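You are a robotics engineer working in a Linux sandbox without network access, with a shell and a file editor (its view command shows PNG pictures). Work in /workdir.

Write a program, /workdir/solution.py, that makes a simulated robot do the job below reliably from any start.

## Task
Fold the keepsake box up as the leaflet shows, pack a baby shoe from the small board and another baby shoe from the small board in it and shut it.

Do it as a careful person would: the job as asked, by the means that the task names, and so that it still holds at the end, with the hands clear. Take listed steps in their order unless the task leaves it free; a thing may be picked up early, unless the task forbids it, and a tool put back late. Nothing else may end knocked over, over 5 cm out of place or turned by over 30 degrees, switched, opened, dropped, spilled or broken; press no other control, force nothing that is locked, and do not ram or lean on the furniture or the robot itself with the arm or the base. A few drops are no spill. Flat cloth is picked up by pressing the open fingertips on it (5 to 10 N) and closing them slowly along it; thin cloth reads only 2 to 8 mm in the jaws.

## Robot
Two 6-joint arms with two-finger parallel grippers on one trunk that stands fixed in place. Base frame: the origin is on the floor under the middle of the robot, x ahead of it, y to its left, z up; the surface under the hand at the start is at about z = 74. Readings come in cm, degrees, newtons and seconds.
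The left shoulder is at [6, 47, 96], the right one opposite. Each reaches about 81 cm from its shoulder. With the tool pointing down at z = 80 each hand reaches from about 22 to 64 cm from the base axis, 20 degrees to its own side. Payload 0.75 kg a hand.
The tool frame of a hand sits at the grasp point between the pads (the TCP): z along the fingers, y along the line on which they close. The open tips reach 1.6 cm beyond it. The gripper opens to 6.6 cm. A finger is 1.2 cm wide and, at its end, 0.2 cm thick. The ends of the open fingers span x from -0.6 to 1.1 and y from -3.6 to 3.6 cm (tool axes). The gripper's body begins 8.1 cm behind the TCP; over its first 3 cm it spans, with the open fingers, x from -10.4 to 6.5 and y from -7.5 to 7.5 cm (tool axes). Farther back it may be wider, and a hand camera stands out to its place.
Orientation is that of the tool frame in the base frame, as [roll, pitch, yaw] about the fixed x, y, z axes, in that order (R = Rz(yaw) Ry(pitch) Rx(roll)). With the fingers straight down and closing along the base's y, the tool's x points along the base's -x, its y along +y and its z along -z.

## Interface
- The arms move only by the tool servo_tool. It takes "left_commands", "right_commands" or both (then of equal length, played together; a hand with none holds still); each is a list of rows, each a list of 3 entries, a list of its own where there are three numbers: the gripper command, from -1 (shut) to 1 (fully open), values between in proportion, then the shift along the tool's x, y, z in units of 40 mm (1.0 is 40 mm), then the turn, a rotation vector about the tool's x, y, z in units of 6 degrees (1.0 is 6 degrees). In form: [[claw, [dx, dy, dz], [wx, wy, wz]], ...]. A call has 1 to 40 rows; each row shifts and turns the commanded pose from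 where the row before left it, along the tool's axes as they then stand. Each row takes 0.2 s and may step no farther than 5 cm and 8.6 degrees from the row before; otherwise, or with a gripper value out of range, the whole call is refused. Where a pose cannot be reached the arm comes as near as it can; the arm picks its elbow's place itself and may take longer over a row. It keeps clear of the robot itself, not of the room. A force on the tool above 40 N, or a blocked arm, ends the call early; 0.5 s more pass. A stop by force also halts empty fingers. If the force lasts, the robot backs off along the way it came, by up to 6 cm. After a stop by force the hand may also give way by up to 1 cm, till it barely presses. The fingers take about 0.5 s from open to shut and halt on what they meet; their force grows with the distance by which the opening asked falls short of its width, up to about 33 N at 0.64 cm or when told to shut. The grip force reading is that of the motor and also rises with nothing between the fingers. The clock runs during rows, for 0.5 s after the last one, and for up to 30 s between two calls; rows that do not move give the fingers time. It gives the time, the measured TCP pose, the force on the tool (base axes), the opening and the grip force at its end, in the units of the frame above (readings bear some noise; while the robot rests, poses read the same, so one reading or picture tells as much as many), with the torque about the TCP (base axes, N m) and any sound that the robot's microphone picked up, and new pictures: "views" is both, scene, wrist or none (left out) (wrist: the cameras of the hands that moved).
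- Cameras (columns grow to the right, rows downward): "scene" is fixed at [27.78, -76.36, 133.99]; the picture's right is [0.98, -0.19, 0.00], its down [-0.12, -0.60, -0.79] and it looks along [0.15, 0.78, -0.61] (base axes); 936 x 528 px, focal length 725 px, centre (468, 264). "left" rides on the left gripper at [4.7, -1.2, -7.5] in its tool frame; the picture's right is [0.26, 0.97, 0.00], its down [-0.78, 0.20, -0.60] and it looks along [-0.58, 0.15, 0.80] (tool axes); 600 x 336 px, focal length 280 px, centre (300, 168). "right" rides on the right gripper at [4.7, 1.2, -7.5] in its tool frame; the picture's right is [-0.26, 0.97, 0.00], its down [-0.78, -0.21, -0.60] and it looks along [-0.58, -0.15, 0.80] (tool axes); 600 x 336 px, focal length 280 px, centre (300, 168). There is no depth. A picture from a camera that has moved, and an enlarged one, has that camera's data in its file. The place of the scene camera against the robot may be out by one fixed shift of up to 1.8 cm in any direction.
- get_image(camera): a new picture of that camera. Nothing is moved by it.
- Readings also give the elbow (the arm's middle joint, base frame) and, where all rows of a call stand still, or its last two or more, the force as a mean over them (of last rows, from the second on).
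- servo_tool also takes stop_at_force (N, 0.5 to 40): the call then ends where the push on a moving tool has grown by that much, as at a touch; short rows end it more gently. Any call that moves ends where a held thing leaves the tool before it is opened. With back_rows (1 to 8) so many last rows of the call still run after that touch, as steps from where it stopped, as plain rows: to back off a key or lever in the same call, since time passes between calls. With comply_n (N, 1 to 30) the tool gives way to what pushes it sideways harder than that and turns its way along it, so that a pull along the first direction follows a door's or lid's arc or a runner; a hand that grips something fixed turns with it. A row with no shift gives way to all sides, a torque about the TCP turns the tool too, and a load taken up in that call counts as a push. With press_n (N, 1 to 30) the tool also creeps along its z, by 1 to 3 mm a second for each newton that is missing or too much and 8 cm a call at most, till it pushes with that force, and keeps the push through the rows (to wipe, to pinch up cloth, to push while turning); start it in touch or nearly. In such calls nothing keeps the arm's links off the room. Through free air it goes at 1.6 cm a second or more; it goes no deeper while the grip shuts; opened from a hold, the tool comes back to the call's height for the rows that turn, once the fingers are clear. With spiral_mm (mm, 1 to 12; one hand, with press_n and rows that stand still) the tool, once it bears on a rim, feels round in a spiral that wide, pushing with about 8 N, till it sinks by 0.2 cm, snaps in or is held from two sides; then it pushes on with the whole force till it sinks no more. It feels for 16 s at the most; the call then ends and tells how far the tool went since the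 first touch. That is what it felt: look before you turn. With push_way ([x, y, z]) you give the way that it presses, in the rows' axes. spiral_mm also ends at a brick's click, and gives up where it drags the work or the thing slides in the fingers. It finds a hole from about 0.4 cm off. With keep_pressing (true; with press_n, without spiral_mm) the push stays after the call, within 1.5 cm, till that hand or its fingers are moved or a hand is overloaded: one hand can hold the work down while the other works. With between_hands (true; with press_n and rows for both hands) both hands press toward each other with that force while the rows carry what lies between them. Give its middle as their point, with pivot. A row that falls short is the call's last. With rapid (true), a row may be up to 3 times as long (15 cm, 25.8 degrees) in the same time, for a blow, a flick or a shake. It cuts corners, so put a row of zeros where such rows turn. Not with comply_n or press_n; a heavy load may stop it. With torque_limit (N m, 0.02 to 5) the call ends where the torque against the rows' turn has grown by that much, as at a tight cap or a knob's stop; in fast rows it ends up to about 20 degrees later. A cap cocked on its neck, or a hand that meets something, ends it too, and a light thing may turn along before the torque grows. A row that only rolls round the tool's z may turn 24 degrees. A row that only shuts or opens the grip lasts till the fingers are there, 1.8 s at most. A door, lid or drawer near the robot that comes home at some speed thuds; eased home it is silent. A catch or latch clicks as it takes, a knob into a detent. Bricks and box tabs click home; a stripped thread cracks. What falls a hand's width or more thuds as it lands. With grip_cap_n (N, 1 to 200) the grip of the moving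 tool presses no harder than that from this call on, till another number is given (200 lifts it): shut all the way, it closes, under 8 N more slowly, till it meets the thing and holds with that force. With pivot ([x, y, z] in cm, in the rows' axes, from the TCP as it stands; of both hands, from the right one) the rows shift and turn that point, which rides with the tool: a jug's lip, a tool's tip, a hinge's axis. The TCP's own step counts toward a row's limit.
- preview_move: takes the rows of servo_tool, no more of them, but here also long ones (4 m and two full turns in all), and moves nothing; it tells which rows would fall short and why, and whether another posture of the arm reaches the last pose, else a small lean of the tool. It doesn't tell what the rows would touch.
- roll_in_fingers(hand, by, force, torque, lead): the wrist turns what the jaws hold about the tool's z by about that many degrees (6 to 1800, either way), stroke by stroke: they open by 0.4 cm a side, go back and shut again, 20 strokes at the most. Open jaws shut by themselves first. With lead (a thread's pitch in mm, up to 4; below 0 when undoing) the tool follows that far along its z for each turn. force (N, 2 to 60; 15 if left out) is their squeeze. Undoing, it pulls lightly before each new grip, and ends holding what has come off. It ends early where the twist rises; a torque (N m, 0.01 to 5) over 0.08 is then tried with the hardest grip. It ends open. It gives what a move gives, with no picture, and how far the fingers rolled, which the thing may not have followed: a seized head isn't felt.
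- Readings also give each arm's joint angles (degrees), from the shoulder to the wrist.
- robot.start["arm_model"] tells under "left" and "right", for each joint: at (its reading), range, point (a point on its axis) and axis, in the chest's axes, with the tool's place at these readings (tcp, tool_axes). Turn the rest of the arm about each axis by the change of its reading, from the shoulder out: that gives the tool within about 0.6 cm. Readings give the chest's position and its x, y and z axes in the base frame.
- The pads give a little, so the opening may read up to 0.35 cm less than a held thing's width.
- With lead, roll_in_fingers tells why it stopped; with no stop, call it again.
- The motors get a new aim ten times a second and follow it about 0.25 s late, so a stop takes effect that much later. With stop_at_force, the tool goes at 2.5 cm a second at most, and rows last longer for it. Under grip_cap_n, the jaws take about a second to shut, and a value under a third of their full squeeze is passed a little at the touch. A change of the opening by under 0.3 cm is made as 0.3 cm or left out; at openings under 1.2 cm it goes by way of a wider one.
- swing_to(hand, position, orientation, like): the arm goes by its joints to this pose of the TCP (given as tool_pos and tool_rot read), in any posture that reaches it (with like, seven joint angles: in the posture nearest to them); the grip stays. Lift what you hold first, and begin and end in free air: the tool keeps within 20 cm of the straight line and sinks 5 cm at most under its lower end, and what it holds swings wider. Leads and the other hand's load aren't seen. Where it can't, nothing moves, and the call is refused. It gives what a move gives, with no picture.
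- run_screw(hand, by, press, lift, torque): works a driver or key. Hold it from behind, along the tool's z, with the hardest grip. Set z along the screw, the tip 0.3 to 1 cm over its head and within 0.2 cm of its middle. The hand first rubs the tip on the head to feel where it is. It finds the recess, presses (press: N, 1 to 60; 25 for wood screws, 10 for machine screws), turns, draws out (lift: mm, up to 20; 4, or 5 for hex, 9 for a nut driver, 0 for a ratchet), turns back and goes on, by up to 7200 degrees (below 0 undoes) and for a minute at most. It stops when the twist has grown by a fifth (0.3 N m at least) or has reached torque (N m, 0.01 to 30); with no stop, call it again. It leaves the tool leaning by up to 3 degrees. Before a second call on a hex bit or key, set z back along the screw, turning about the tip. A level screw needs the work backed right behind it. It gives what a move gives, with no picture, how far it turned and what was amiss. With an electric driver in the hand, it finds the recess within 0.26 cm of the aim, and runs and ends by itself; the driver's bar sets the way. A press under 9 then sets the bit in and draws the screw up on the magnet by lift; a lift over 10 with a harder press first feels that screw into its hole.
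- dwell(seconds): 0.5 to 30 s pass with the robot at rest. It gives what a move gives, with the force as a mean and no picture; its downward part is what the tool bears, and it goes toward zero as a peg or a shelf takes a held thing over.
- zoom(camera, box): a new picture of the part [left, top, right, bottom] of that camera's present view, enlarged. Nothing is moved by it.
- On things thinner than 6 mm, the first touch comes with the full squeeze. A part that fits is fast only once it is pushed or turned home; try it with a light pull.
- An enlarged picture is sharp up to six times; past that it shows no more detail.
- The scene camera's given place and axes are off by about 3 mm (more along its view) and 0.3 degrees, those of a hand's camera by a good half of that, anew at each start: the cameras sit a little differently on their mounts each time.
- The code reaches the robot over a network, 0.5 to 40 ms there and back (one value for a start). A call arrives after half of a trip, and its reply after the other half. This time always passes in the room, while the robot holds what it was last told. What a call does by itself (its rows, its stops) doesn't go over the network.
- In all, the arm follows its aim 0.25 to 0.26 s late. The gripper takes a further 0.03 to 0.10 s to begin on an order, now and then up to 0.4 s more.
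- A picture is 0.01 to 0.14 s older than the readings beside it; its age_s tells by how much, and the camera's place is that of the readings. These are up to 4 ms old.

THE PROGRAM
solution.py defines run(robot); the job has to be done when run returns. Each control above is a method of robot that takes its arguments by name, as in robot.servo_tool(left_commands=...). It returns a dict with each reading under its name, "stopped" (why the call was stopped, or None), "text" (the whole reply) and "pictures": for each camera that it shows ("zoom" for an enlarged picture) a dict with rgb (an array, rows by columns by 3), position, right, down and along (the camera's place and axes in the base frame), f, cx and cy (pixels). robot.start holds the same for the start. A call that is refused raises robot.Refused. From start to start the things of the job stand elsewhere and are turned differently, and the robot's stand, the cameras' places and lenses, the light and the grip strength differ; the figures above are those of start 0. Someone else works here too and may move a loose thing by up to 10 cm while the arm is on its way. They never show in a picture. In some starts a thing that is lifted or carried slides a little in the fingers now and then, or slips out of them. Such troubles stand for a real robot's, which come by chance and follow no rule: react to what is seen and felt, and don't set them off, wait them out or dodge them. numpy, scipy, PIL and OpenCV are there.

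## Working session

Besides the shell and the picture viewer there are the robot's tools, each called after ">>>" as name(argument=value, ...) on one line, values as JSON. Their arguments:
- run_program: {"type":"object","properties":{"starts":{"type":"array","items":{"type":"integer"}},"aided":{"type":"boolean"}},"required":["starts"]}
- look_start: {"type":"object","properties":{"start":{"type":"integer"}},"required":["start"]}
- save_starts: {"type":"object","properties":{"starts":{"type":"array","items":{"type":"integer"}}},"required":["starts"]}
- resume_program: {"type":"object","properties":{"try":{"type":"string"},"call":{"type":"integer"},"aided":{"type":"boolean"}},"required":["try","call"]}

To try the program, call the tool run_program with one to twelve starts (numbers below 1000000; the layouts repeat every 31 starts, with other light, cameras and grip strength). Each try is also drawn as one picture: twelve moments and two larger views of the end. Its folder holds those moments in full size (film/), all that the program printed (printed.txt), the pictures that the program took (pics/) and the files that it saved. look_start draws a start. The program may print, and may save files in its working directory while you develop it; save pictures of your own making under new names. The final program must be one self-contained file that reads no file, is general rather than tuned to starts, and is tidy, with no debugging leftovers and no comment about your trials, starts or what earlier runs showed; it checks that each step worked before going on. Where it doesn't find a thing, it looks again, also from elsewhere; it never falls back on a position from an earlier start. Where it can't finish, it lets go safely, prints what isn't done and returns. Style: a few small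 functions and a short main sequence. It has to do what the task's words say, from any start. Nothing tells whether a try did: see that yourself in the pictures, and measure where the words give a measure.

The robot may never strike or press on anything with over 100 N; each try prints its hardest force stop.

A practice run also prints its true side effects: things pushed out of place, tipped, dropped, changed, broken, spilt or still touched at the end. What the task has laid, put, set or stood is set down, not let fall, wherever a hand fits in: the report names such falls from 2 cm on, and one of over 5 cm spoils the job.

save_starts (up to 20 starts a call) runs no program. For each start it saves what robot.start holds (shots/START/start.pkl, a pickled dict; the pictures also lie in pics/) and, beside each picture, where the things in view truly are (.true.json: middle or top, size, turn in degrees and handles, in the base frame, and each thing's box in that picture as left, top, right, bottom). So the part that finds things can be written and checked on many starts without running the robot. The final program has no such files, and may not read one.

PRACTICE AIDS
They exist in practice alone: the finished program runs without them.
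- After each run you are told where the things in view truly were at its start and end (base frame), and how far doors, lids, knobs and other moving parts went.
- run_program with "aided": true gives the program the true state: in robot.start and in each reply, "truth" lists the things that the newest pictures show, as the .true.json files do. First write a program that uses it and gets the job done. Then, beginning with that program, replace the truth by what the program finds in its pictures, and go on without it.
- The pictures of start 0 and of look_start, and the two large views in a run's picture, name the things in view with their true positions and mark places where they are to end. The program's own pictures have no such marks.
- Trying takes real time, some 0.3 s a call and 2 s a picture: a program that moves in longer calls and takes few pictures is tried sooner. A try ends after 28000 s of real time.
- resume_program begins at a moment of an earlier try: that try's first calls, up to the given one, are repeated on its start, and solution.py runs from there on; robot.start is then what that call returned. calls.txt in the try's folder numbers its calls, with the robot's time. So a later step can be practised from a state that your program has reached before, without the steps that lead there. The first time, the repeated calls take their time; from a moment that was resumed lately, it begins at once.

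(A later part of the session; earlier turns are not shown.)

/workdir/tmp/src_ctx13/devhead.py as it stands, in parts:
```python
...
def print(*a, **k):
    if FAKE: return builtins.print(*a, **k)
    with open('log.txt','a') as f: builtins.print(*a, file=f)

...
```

```bash
cd /workdir; cat > dev/pattern.py <<'E'
import glob,sys
for d in sorted(glob.glob(f'runs/{sys.argv[1]}*')):
    out=[];n=0
    for l in open(d+'/calls.txt'):
        k=l.split()[3]
        if k=='servo_tool': n+=1
        elif k in('get_image','zoom'):
            if n: out.append(n)
            n=0
    if n: out.append(n)
    print(d[-3:],' '.join(map(str,out)).replace('1 4 1 1','.').replace('1 1 1 1 1 1 1 ','',1))
E
python3 dev/pattern.py 103; sed -n '/^# -* the lid/,$p' solution.py
cat > dev/sheet.py <<'E'
import glob,cv2,numpy as np,os,sys
d,lo,hi,out=sys.argv[1],int(sys.argv[2]),int(sys.argv[3]),sys.argv[4]; ims=[]
for f in sorted(glob.glob(f'/workdir/runs/{d}/pics/*.png')):
    n=int(os.path.basename(f).split('_')[0])
    if lo<=n<=hi:
        im=cv2.resize(cv2.imread(f),(320,180),interpolation=cv2.INTER_AREA); cv2.putText(im,os.path.basename(f)[:-4],(4,16),0,.55,(0,255,255),2); ims.append(im)
ims=ims[:45]
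while len(ims)%5: ims.append(ims[0]*0)
cv2.imwrite(f'/workdir/tmp/{out}.png',np.vstack([np.hstack(ims[i:i+5]) for i in range(0,len(ims),5)]))
E
python3 dev/sheet.py 103_start138 640 999 a; python3 dev/sheet.py 103_start140 765 999 b
```

```text
135 9 1 7 1 1 48 . 47 . 7 1 1 7 . 7 . 7 . 47 1 1 28 1 4 . 48 1 5 1 1 47 . 40 1 1 4 . 7 1 4 . 1 6 6 1 1 1 6 6 1 1 1 4 . 6 12 14 5
136 8 1 6 1 6 1 1 47 . 47 . 7 1 1 7 . 7 1 1 7 . 47 1 1 22 1 4 . 47 1 5 1 1 47 . 40 1 1 1 1 6 6 1 1 1 6 6 1 1 1 4 . 6 12 14 5
137 14 1 6 1 7 1 7 1 7 1 10 1 10 1 1 10 1 7 1 7 1 7 1 8 1 1 46 . 47 . 7 1 1 7 . 7 1 1 6 . 47 1 1 28 1 4 . 47 1 5 1 1 47 . 40 1 1 1 1 6 6 1 1 1 6 6 1 1 1 4 . 6 12 14 5
138 11 1 7 1 7 1 7 1 7 1 8 1 1 46 . 47 . 7 1 1 7 . 7 . 7 . 47 1 1 25 1 3 1 4 . 47 1 5 1 1 47 . 40 1 1 1 1 8 1 1 . . . . . 4 1 1 6 6 1 1 . 1 6 6 2
139 10 1 10 1 8 1 1 47 . 47 . 7 1 1 7 . 7 . 7 . 47 1 1 25 1 3 1 4 . 47 1 5 1 1 47 . 40 1 1 1 1 6 6 1 1 1 6 6 1 1 1 4 . 6 12 14 5
140 8 1 10 1 1 47 . 47 . 7 1 1 7 . 7 . 7 . 47 1 1 23 1 4 . 47 1 5 1 1 47 . 40 1 1 1 1 6 6 1 1 1 6 6 1 1 1 4 . 6 11 1 1 11 1 1 11 1 1 11 1 1 1 1 7 1 1 1 7 1 1 1 9
141 8 1 6 1 6 1 5 1 1 47 . 47 . 7 1 1 7 . 7 1 1 6 . 47 1 1 22 1 4 . 47 1 5 1 1 47 . 40 1 1 1 1 6 6 1 1 1 6 6 1 1 1 4 . 6 12 14 5
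142 13 1 1 47 . 47 . 7 1 1 7 . 7 1 1 6 . 47 1 1 22 1 4 . 47 1 5 1 1 47 . 40 1 1 1 1 6 6 1 1 1 6 6 1 1 1 4 . 6 12 14 5
143 12 1 10 1 1 47 . 12 . 47 . 7 1 1 7 . 7 1 1 6 . 47 1 1 23 1 4 . 47 1 5 1 1 47 . 40 1 1 1 1 6 6 1 1 1 6 6 1 1 1 4 . 6 12 14 5
144 12 1 1 46 . 47 . 7 1 1 7 . 7 1 1 6 . 47 1 1 36 1 4 . 47 1 5 1 1 47 . 40 1 1 4 . 7 1 4 . 1 6 6 1 1 1 6 6 1 1 1 4 . 6 12 14 5
146 14 1 1 47 . 47 . 7 1 1 7 . 7 . 7 . 47 1 1 23 1 4 . 47 1 5 1 1 47 . 40 1 1 1 1 6 6 1 1 1 6 6 1 1 1 4 . 6 12 14 5 4 5 5 5
158 15 1 1 47 . 47 . 7 1 1 7 . 7 . 7 . 47 1 1 25 1 4 . 47 1 5 1 1 47 . 40 1 1 1 1 6 6 1 1 1 6 6 1 1 1 4 . 6 12 14 5
# ---------------------------------------------------------------- the lid

def swung(box, angle):
    """Share a whole turn of the lid between its two creases."""
    back = min(max(.55 * angle, angle - 14), 90)
    box.angles.update(back=back, lid=angle - back)


def lift_lid(rig, box):
    """Lift the lid by its flap, so that it stays clear of the table."""
    arm, grip = rig.right, tool([0, -31, CARD / 2], frame(Y, -X))
    G = box.frame('flap') @ grip
    arm.swing(G @ pose(-6 * UP), 4).to(G, step=1.5).go()
    arm.free = False
    arm.to(G, width=0, rows=6).go()
    for angles in (np.linspace(0, 75, 14)[1:], np.linspace(70, 35, 6)):
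        for angle in angles:
            swung(box, angle)
            arm.to(box.frame('flap') @ grip)
        arm.stay(rows=5).go()
    arm.stay(width=5, rows=3).go()
    arm.free = True
    park(arm.shift(-6 * arm.goal()[:3, 2]), box).go()
    box.angles.update(back=22, lid=0)
    look(rig, box, 'back')
    if box.angles['back'] < 12:
        raise Failure('the lid was not lifted')


def push_lid_over(rig, box):
    """Push the lid up and over with the right hand, which ends with one finger on it and one against the back wall."""
    left, right = rig.arms
    B = box.frame()

    def behind(p, lean, width):
        return dict(G=tool(p, B[:3, :3] @ leaning(-Y, lean, -X), width / 2 * Y), width=width)

    def on_lid(angle, clear=0):
        swung(box, angle)
        p = apply(box.frame('lid'), [0, np.interp(angle, [30, 65, 132], [-27.5, -27, -20.7]), -.1 - clear])
        return behind(p, np.interp(angle, [30, 80, 132], [40, 30, 34]), np.interp(angle, [70, 115], [0, OPEN]))

    start = box.angles['back'] + box.angles['lid']
    start = min(start, 12 + start / 2)
    G = on_lid(start, 1)['G']
    hover(right, pose(-4 * B[:3, 1]) @ G, 0, 9).shift(-9 * UP).to(G).go()
    right.free = False
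    for angles in np.array_split(np.linspace(start, 132, 24)[1:], 8):
        for angle in angles:
            right.to(**on_lid(angle), step=1.5)
        right.go()
        if gap(right.pose(), right.goal())[0] > 2:
            raise Failure('the back wall is jammed')
    right.stay(load=-2 * UP, rows=2).go()
    park(withdraw(left, 1.5).shift(7 * B[:3, 1] + 3 * UP), box).go()
    p = apply(B, [0, -3.3, 8.75])
    right.to(**behind(p, 34, OPEN), step=.5).to(**behind(p, 44, 6.25), rows=4).go()
    box.angles['lid'] = 60
    look(rig, box, 'lid')


def tuck_flap(box, left, right, extra):
    """Bend the flap in with the left hand while the right one lowers the lid."""
    start, G = box.angles['lid'], right.goal()

    def on_flap(lid, flap, at, clear=0):
        box.angles.update(back=90, lid=max(lid, start), flap=flap + extra)
        return at_front(box, apply(box.frame('flap'), [0, -28.97 - at, -clear]), 35, X / 2)

    left.swing(on_flap(0, 45, 2.7, 5), 0).to(on_flap(0, 45, 2.7, 2), step=1.5).go()
    # Angles of the lid and the flap, distance of the finger from their crease, push, moves.
    stages = [(59, 45, 2.7, 0, 0), (59, 85, 2.6, 2, 3), (62, 107, 2.7, 3, 3),
              (73, 107, 2.8, 3, 3), (79, 102, 1.8, 3, 2)]
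    for lid, flap, at, push in between(stages):
        left.follow(on_flap(lid, flap, at), load=push * box.frame('flap')[:3, 2], step=.7, rows=3)
        before, after = 4.4 / np.tan(np.radians([start, box.angles['lid']]))
        right.to(pose((after - before) * UP) @ G, rows=3).go()
    left.shift(3 * box.frame()[:3, 1] + UP, load=0, step=1).go()
    withdraw(left, 3)


def flap_is_in(rig, box):
    """Look down on the front wall, over which a flap that has missed the box would jut out."""
    B = box.frame()
    rig.left.to(at_front(box, apply(B, [0, 10, 16]), 25), width=OPEN).go()
    rig.wait(.5)
    view = View(rig.picture('left'), rig.left)
    spots = view.pixels(apply(B, [[u, 9.3, 6] for u in np.linspace(-5, 5, 21)]))
    return sample(view.card, spots).sum() <= sample(view.wood, spots).sum()


def press_lid(rig, box):
    """Press the lid home with the left hand, and take the right one off it."""
    left, right = rig.arms
    G = at_front(box, apply(box.frame(), [0, 5.5, 5.95]), 35)
    left.swing(pose(4 * UP) @ G, 0)
    for _ in range(3):
        left.follow(G, [UP], load=-2 * UP, step=.5, rows=4).go()
    park(withdraw(right), box).go()
    box.angles.update(back=88, lid=92, flap=88)


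def shut_lid(rig, box):
    """Bring the lid over the box, tuck its flap in and press it home."""
    left, right = rig.arms

    def bring_over(count):
        stand_back(rig, box, *['back', 'lid'] * (count > 0))
        if box.angles['back'] < 12:
            move_box(rig, box, [35, -5, 0])
        hold_wall(rig, box, 45, 8)
        confirm(rig, box)
        if box.angles['back'] < 12:
            lift_lid(rig, box)
        push_lid_over(rig, box)

    def is_over():
        return not right.free and 45 < box.angles['lid'] < 72

    def tuck(count):
        if count:
            park(left, box)
            right.to(astride, step=.5).go()
            box.angles['flap'] = 58
            look(rig, box, 'lid')
        if is_over():
            tuck_flap(box, left, right, 3 * count)

    def is_shut():
        stand_back(rig, box)
        rig.wait(5)
        look(rig, box, 'back', 'lid')
        return box.angles['back'] + box.angles['lid'] > 172

    insist(rig, box, bring_over, is_over, 'the lid is not over the box')
    astride = right.goal()
    insist(rig, box, tuck, lambda: flap_is_in(rig, box), 'the flap is not tucked in')
    insist(rig, box, lambda count: press_lid(rig, box), is_shut, 'the lid does not stay shut')


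# ---------------------------------------------------------------- the job

def run(robot):
    rig = Rig(robot)
    steps = {'fold the box': fold_box, 'pack the shoes': pack_shoes, 'shut the box': shut_lid}
    try:
        box = find_box(rig)
        for name, step in list(steps.items()):
            step(rig, box)
            del steps[name]
    except (Failure, robot.Refused) as trouble:
        part_hands(rig)
        print(f'Not done: {", ".join(steps)} ({trouble}).')
```

View /workdir/tmp/a.png

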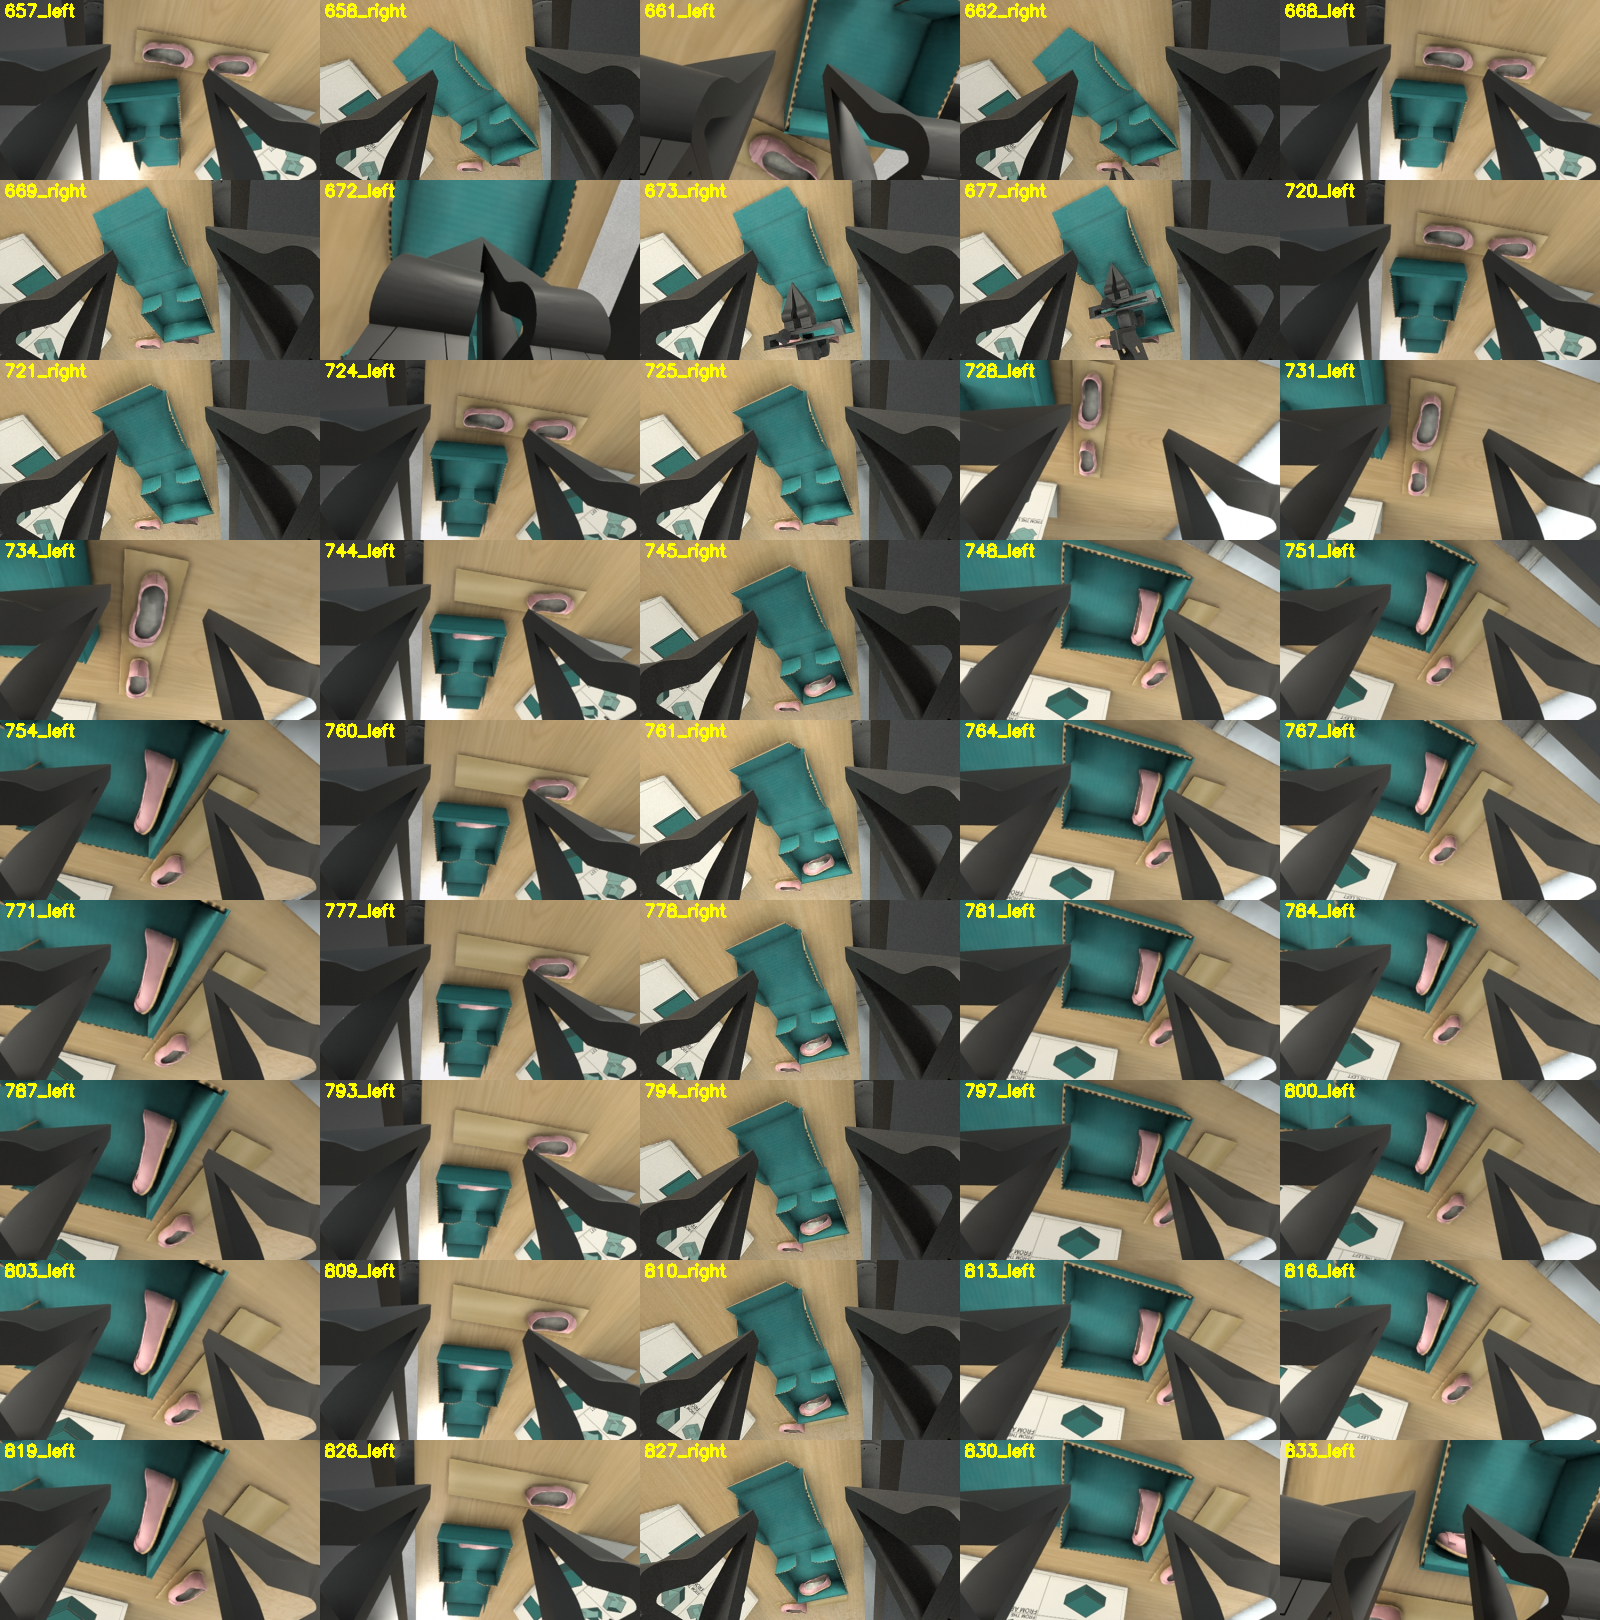

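View /workdir/tmp/b.png

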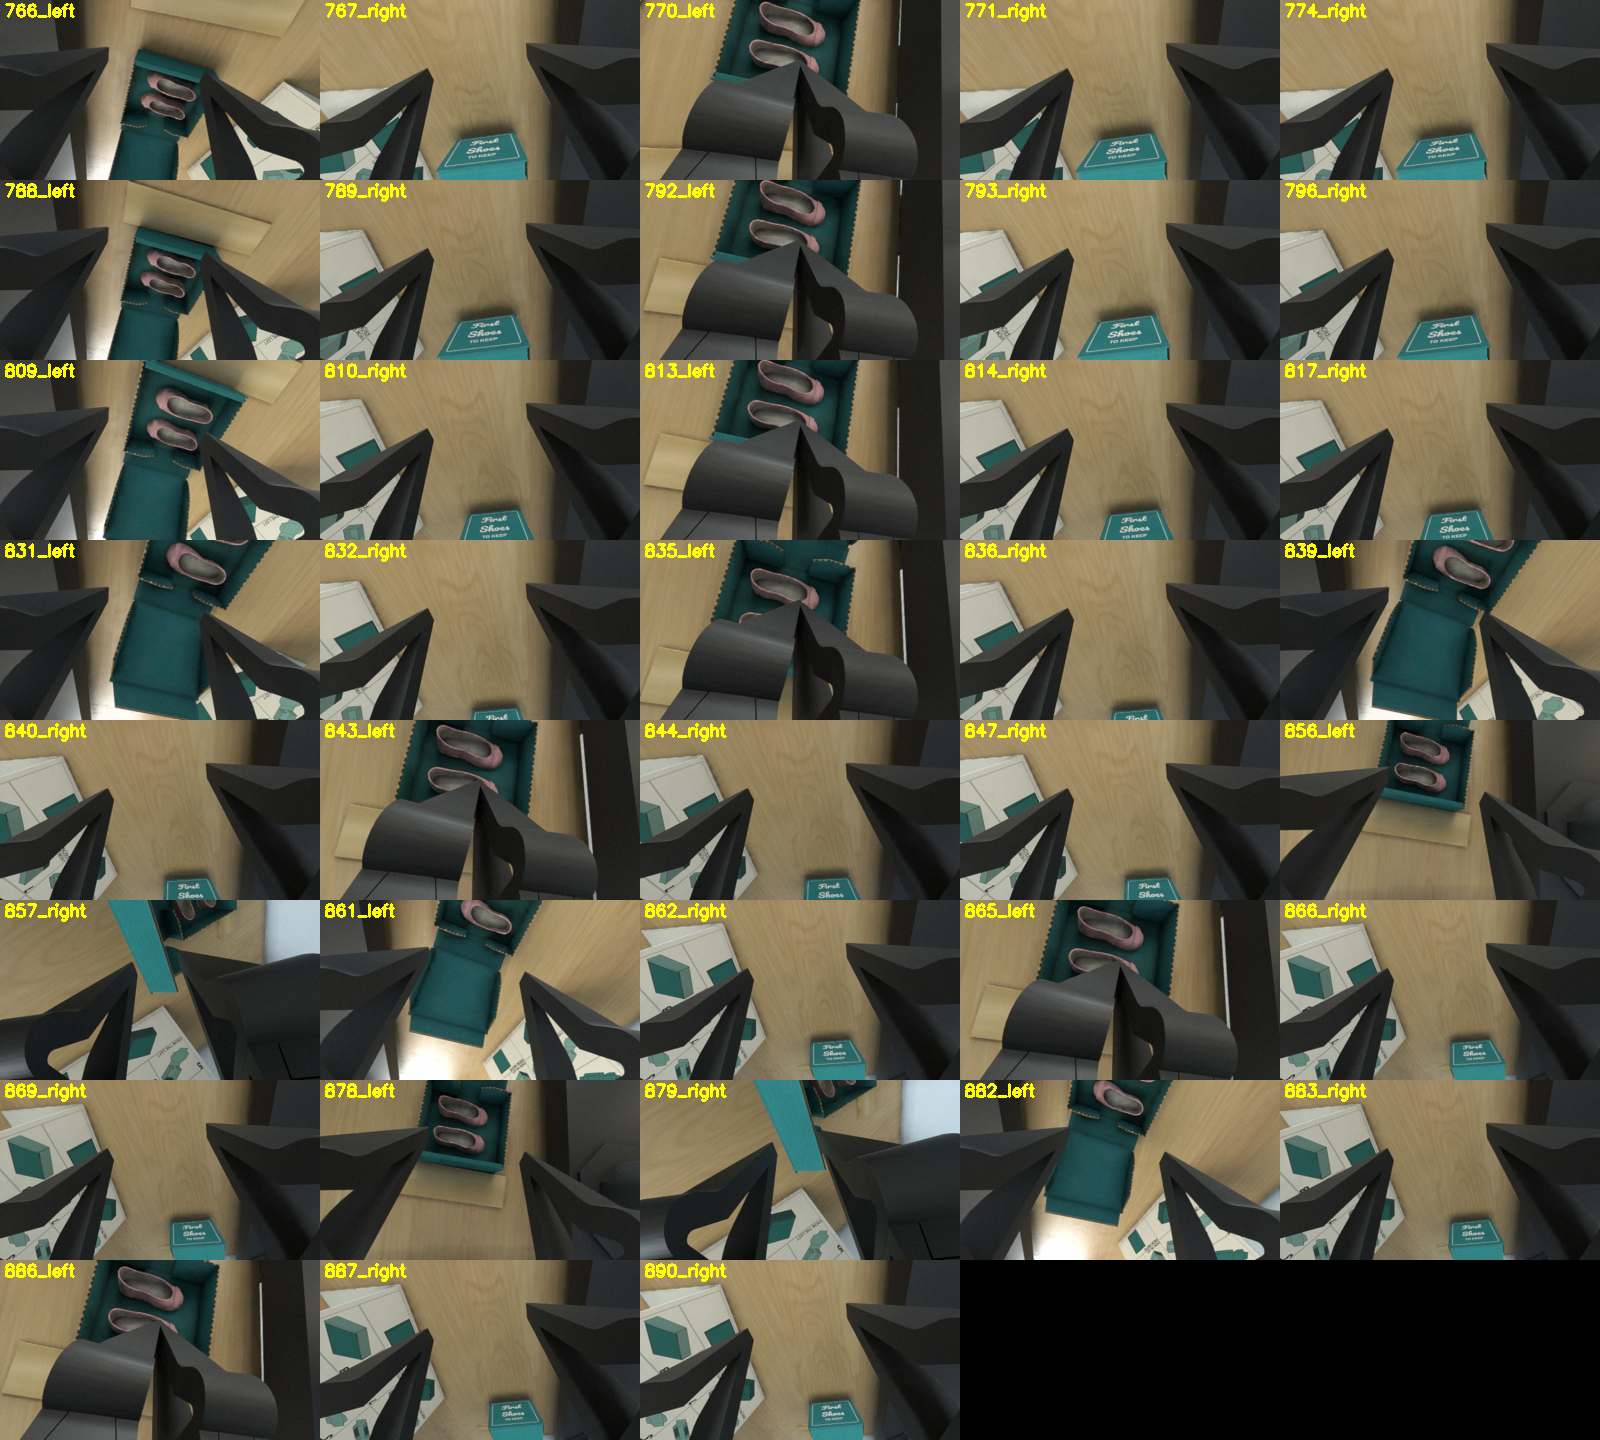

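```bash
cd /workdir; md5sum solution.py; wc -l src/*.py; cat src/lid.py
```

```text
f123c38bb48582f6ecaab69b15538bbc  solution.py
  268 src/core.py
   44 src/devhead.py
   47 src/devmain.py
    6 src/doc.py
   15 src/e1.py
   10 src/e2.py
   20 src/e3.py
   22 src/e4.py
   11 src/e5.py
  143 src/lid.py
   89 src/look.py
    6 src/m1.py
    5 src/m2.py
    3 src/m3.py
    5 src/m4.py
   14 src/main.py
   87 src/model.py
  141 src/shoes.py
  508 src/steps.py
  224 src/vision.py
   23 src/x1.py
   34 src/x10.py
    9 src/x11.py
    4 src/x12.py
   41 src/x2.py
   17 src/x3.py
   18 src/x4.py
    8 src/x5.py
    7 src/x6.py
    3 src/x7.py
   32 src/x8.py
   39 src/x9.py
 1903 total


# ---------------------------------------------------------------- the lid

def swung(box, angle):
    """Share a whole turn of the lid between its two creases."""
    back = min(max(.55 * angle, angle - 14), 90)
    box.angles.update(back=back, lid=angle - back)


def lift_lid(rig, box):
    """Lift the lid by its flap, so that it stays clear of the table."""
    arm, grip = rig.right, tool([0, -31, CARD / 2], frame(Y, -X)); ACT = ['flap', 'top', 'inner', 'front']
    G = box.frame('flap') @ grip
    arm.swing(G @ pose(-6 * UP), 4).to(G, step=1.5).go()
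    arm.free = False
    arm.to(G, width=0, rows=6).go(); log('clamp', arm, box, LID)
    for angles in (np.linspace(0, 75, 14)[1:], np.linspace(70, 35, 6)):
        for angle in angles:
            swung(box, angle)
            arm.to(box.frame('flap') @ grip)
        arm.stay(rows=5).go(); log('lift', arm, box, LID)
    arm.stay(width=5, rows=3).go()
    arm.free = True
    park(arm.shift(-6 * arm.goal()[:3, 2]), box).go()
    box.angles.update(back=22, lid=0)
    look(rig, box, 'back')
    if box.angles['back'] < 12:
        raise Failure('the lid was not lifted')


def push_lid_over(rig, box):
    """Push the lid up and over with the right hand, which ends with one finger on it and one against the back wall."""
    left, right = rig.arms
    B = box.frame(); ACT = ['lid', 'back', 'top', 'inner', 'front']

    def behind(p, lean, width):
        return dict(G=tool(p, B[:3, :3] @ leaning(-Y, lean, -X), width / 2 * Y), width=width)

    def on_lid(angle, clear=0):
        swung(box, angle)
        p = apply(box.frame('lid'), [0, np.interp(angle, [30, 65, 132], [-27.5, -27, -20.7]), -.1 - clear])
        return behind(p, np.interp(angle, [30, 80, 132], [40, 30, 34]), np.interp(angle, [70, 115], [0, OPEN]))

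    start = box.angles['back'] + box.angles['lid']
    start = min(start, 12 + start / 2)
    G = on_lid(start, 1)['G']
    hover(right, pose(-4 * B[:3, 1]) @ G, 0, 9).shift(-9 * UP).to(G).go(); log('behind', right, box, LID)
    right.free = False
    for angles in np.array_split(np.linspace(start, 132, 24)[1:], 8):
        for angle in angles:
            right.to(**on_lid(angle), step=1.5)
        right.go(); log(f'pushing{angle:.0f} lag{gap(right.pose(), right.goal())[0]:.2f}', right, box, LID)
        if gap(right.pose(), right.goal())[0] > 2:
            raise Failure('the back wall is jammed')
    right.stay(load=-2 * UP, rows=2).go(); log('push', right, box, LID)
    park(withdraw(left, 1.5).shift(7 * B[:3, 1] + 3 * UP), box).go(); log('left off', right, box, LID)
    p = apply(B, [0, -3.3, 8.75])
    right.to(**behind(p, 34, OPEN), step=.5).to(**behind(p, 44, 6.25), rows=4).go(); log('lowered', right, box, LID)
    box.angles['lid'] = 60
    look(rig, box, 'lid')


def tuck_flap(box, left, right, extra):
    """Bend the flap in with the left hand while the right one lowers the lid."""
    start, G = box.angles['lid'], right.goal(); ACT = ['flap', 'lid', 'back', 'top', 'inner', 'front']

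    def on_flap(lid, flap, at, clear=0):
        box.angles.update(back=90, lid=max(lid, start), flap=flap + extra)
        return at_front(box, apply(box.frame('flap'), [0, -28.97 - at, -clear]), 35, X / 2)

    left.swing(on_flap(0, 45, 2.7, 5), 0).to(on_flap(0, 45, 2.7, 2), step=1.5).go(); log('front', left, box, LID)
    # Angles of the lid and the flap, distance of the finger from their crease, push, moves.
    stages = [(59, 45, 2.7, 0, 0), (59, 85, 2.6, 2, 3), (62, 107, 2.7, 3, 3),
              (73, 107, 2.8, 3, 3), (79, 102, 1.8, 3, 2)]
    for lid, flap, at, push in between(stages):
        left.follow(on_flap(lid, flap, at), load=push * box.frame('flap')[:3, 2], step=.7, rows=3)
        before, after = 4.4 / np.tan(np.radians([start, box.angles['lid']]))
        right.to(pose((after - before) * UP) @ G, rows=3).go()
        log(f'tuck{lid:.0f},{flap:.0f} lead{left.lead}', left, box, LID)
    left.shift(3 * box.frame()[:3, 1] + UP, load=0, step=1).go()
    withdraw(left, 3)


def flap_is_in(rig, box):
    """Look down on the front wall, over which a flap that has missed the box would jut out."""
    B = box.frame()
    rig.left.to(at_front(box, apply(B, [0, 10, 16]), 25), width=OPEN).go(); log('left off', rig.right, box, LID)
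    rig.wait(.5)
    if FAKE==1: return True
    view = View(rig.picture('left'), rig.left)
    spots = view.pixels(apply(B, [[u, 9.3, 6] for u in np.linspace(-5, 5, 21)]))
    keep(f'flap{rig.robot.n:04d}', [view], got=(box.place, dict(box.angles)), truth=dict(rig.robot.known)); note('flap out', sample(view.card, spots).mean(), sample(view.wood, spots).mean())
    return sample(view.card, spots).sum() <= sample(view.wood, spots).sum()


def press_lid(rig, box):
    """Press the lid home with the left hand, and take the right one off it."""
    left, right = rig.arms; ACT = ['flap', 'lid', 'back', 'top', 'inner', 'front']
    G = at_front(box, apply(box.frame(), [0, 5.5, 5.95]), 35)
    left.swing(pose(4 * UP) @ G, 0)
    for _ in range(3):
        left.follow(G, [UP], load=-2 * UP, step=.5, rows=4).go(); log('press', left, box, LID)
    park(withdraw(right), box).go(); log('press', left, box, LID)
    box.angles.update(back=88, lid=92, flap=88)


def shut_lid(rig, box):
    """Bring the lid over the box, tuck its flap in and press it home."""
    left, right = rig.arms

    def bring_over(count):
        stand_back(rig, box, *['back', 'lid'] * (count > 0))
        if box.angles['back'] < 12:
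            move_box(rig, box, [35, -5, 0])
        hold_wall(rig, box, 45, 8)
        confirm(rig, box); log('hold', left, box, LID)
        if box.angles['back'] < 12:
            lift_lid(rig, box)
        push_lid_over(rig, box)

    def is_over():
        return not right.free and 45 < box.angles['lid'] < 72

    def tuck(count):
        if count:
            park(left, box)
            right.to(astride, step=.5).go(); log('raised', right, box, LID)
            box.angles['flap'] = 58
            look(rig, box, 'lid')
        if is_over():
            tuck_flap(box, left, right, 3 * count)

    def is_shut():
        stand_back(rig, box)
        rig.wait(5)
        look(rig, box, 'back', 'lid'); log('shut', None, box, LID)
        return box.angles['back'] + box.angles['lid'] > 172

    insist(rig, box, bring_over, is_over, 'the lid is not over the box')
    astride = right.goal()
    insist(rig, box, tuck, lambda: flap_is_in(rig, box), 'the flap is not tucked in')
    insist(rig, box, lambda count: press_lid(rig, box), is_shut, 'the lid does not stay shut')
```

```bash
cd /workdir; cat src/shoes.py; cat src/main.py
```

```text
# ---------------------------------------------------------------- the shoes

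SLOTS = {-3.6, 2.}      # where the shoes lie across the box
SHOE_MIDDLE = TABLE + 2.3
SHOE_LENGTH = 11.1
LOOKOUTS = [(36, 26, -X), (47, 30, -X), (38, 34, Y), (34, 14, -X), (30, 40, -X), (44, 14, Y), (36, 26, -X)]


def nearest_shoe(view, outline):
    """Middle and long axis of the shoe at the camera's end of an outline, into which a second shoe may merge."""
    for _ in range(3):
        hull = cv2.moments(cv2.convexHull(outline[:, :2].astype(np.float32)))
        R = rot(np.degrees(np.arctan2(2 * hull['mu11'], hull['mu20'] - hull['mu02']) / 2) * UP)
        if R[:, 0] @ (outline.mean(0) - view.camera[:3, 3]) < 0:
            R = R @ rot(180 * UP)
        outline = outline[outline @ R[:, 0] < np.min(outline @ R[:, 0]) + SHOE_LENGTH]
    low, high = np.min(outline @ R, 0), np.max(outline @ R, 0)
    middle = R @ (low + high) / 2
    beyond = middle - ((high - low)[0] / 2 + .5) * R[:, 0]
    whole = sample(np.ones(view.pink.shape), view.pixels(beyond[None]))[0]
    return middle if whole else (middle + beyond) / 2, R[:, 0]


def shoes_in(view, box, filled):
    """Middle and long axis of each shoe in a picture, apart from those in the filled slots."""
    x, y = np.meshgrid(np.arange(15, 70, .2), np.arange(-20, 55, .2), indexing='ij')
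    points = np.stack([x, y, np.full(x.shape, SHOE_MIDDLE)], -1)
    u, v, _ = np.moveaxis(apply(np.linalg.inv(box.frame()), points), -1, 0)
    pink = (sample(view.pink, view.pixels(points)) > .5) & ((points - view.camera[:3, 3]) @ view.camera[:3, 2] > 2)
    for slot in filled:
        pink &= (np.abs(u) > 7.5) | (np.abs(v - slot) > 3.1)
    pink = cv2.morphologyEx(pink.astype(np.uint8), cv2.MORPH_CLOSE, np.ones((5, 5), np.uint8))
    outlines = cv2.findContours(pink, cv2.RETR_EXTERNAL, cv2.CHAIN_APPROX_NONE)[0]
    return [nearest_shoe(view, points[outline[:, 0, 1], outline[:, 0, 0]])
            for outline in outlines if cv2.contourArea(cv2.convexHull(outline)) * .2 ** 2 > 10]


def shoe_grip(arm, middle, axis):
    """The pose that grips a shoe across its middle, leaning along it as far as the reach demands."""
    home = (arm.chain.points[1] - middle) * [1, 1, 0]
    side = axis * np.sign(axis @ (unit(home) - X))
    lean = np.interp(np.linalg.norm(home), [50, 62], [0, 25]) * (side @ unit(home))
    return tool(middle - .5 * UP, leaning(side, lean, side)), side


def overlook(rig, G, height):
    """What the left hand sees from above and a little behind the pose G."""
    rig.left.swing(G @ pose([3 + height / 3, 0, -height]), OPEN).go()
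    rig.wait(.5)
    return View(rig.picture('left'), rig.left)


def find_shoe(rig, box, filled, shoes):
    """Look round for a shoe that is not packed, unless some are in sight, and follow it till the hand is over it."""
    arm = rig.left
    for x, y, side in LOOKOUTS:
        shoes = shoes or shoes_in(overlook(rig, tool([x, y, TABLE], frame(-UP, side)), 20), box, filled)
        for height in (14, 7, 7, 7, 7):
            if not shoes:
                break
            middle, axis = min(shoes, key=lambda shoe: np.linalg.norm(shoe[0] - apply(arm.pose(), TIP)))
            shoes = shoes_in(overlook(rig, shoe_grip(arm, middle, axis)[0], height), box, filled)
            for shoe in shoes:
                if height < 10 and np.linalg.norm(shoe[0] - middle) < 1.5:
                    return shoe
    raise Failure('no shoe was found')


def take_shoe(arm, G):
    """Feel with the open fingers for what a shoe stands on and grip it just above that; gives the pose of the grip."""
    arm.to(pose(3.5 * UP) @ G).go()
    arm.free = False
    arm.to(G, step=1).to(pose(-1.4 * UP) @ G, width=5.5, step=.4).stay(load=-5 * UP, rows=3).go(); log('floor', arm, RIG[1], ['x'])
    G = pose((arm.pose()[2, 3] + .5 - G[2, 3]) * UP) @ G
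    arm.to(G, load=0, rows=3).go(); log('around', arm, RIG[1], ['x'])
    arm.to(G, width=0, rows=7).go(); log('grip', arm, RIG[1], ['x']); note(apply(arm.pose(), TIP) - apply(G, TIP), arm.reading('grasp_force'))
    return G


def put_shoe(rig, box, middle, axis, slot):
    """Take a shoe across its middle and set it down in a slot of the box."""
    arm = rig.left
    G, side = shoe_grip(arm, middle, axis)
    G = take_shoe(arm, G)
    in_hand = np.linalg.inv(pose(middle, np.column_stack([-side, np.cross(side, UP), UP]))) @ G

    def held():
        return arm.reading('grip_width') > 1.2 and arm.reading('grasp_force') > 5

    def carried(G, **how):
        if not (held() and arm.to(G, **how).go() and held()):
            raise Failure('the shoe is not in the jaws')
        log('carried', arm, box, ['x']); note(apply(arm.pose(), TIP) - apply(G, TIP), rig.robot.shoes)

    def target(height):
        return box.frame() @ pose([0, slot, SHOE_MIDDLE - TABLE + height]) @ in_hand

    try:
        carried(pose(7.5 * UP) @ G, step=1.5)
        carried(target(7.4))
        look(rig, box)
        carried(target(7.1))
        carried(target(1.1), step=1.2)
        carried(target(-.2), step=.4)
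    except Failure:
        arm.reset()
        if held():
            arm.shift((G[2, 3] + 8 - arm.goal()[2, 3]) * UP).to(pose(8 * UP) @ G).to(G, step=1).go()
        raise
    finally:
        if held():
            arm.stay(width=max(arm.reading('grip_width'), 3) + 1.3, rows=2).stay(rows=3).go(); log('open', arm, box, ['x'])
        withdraw(arm, 7).go()


def lies_in(view, box, slot, others):
    """Whether a picture shows a shoe lying straight in a slot."""
    B = box.frame()
    return any(np.all(np.abs(apply(np.linalg.inv(B), middle)[:2] - [0, slot]) < [2, 1.6]) and abs(axis @ B[:3, 0]) > .9
               for middle, axis in shoes_in(view, box, others))


def pack_shoes(rig, box):
    """Put shoes into the free slots of the box until a picture shows one in each."""
    filled, stray = set(), []

    def action(_):
        move_box(rig, box, [33, 5, 6], 3)
        put_shoe(rig, box, *find_shoe(rig, box, filled, stray), min(SLOTS - filled))

    def done():
        stand_back(rig, box)
        view = overlook(rig, box.frame() @ tool([0, -1.5, 2], frame(-UP, -X)), 14)
        filled.add(min(SLOTS - filled))
        filled.difference_update([slot for slot in filled if not lies_in(view, box, slot, filled - {slot})])
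        stray[:] = shoes_in(view, box, filled); note('filled', filled)
        return filled == SLOTS

    insist(rig, box, action, done, 'a shoe is not in the box', 12)


# ---------------------------------------------------------------- the job

def run(robot):
    rig, box = setup(robot)
    steps = {'fold the box': fold_box, 'pack the shoes': pack_shoes, 'shut the box': shut_lid}
    try:
        for name, step in list(steps.items()):
            step(rig, box); note('STAGE', name)
            del steps[name]
    except (Failure, robot.Refused) as trouble:
        part_hands(rig)
        print(f'Not done: {", ".join(steps)} ({trouble}).')
```

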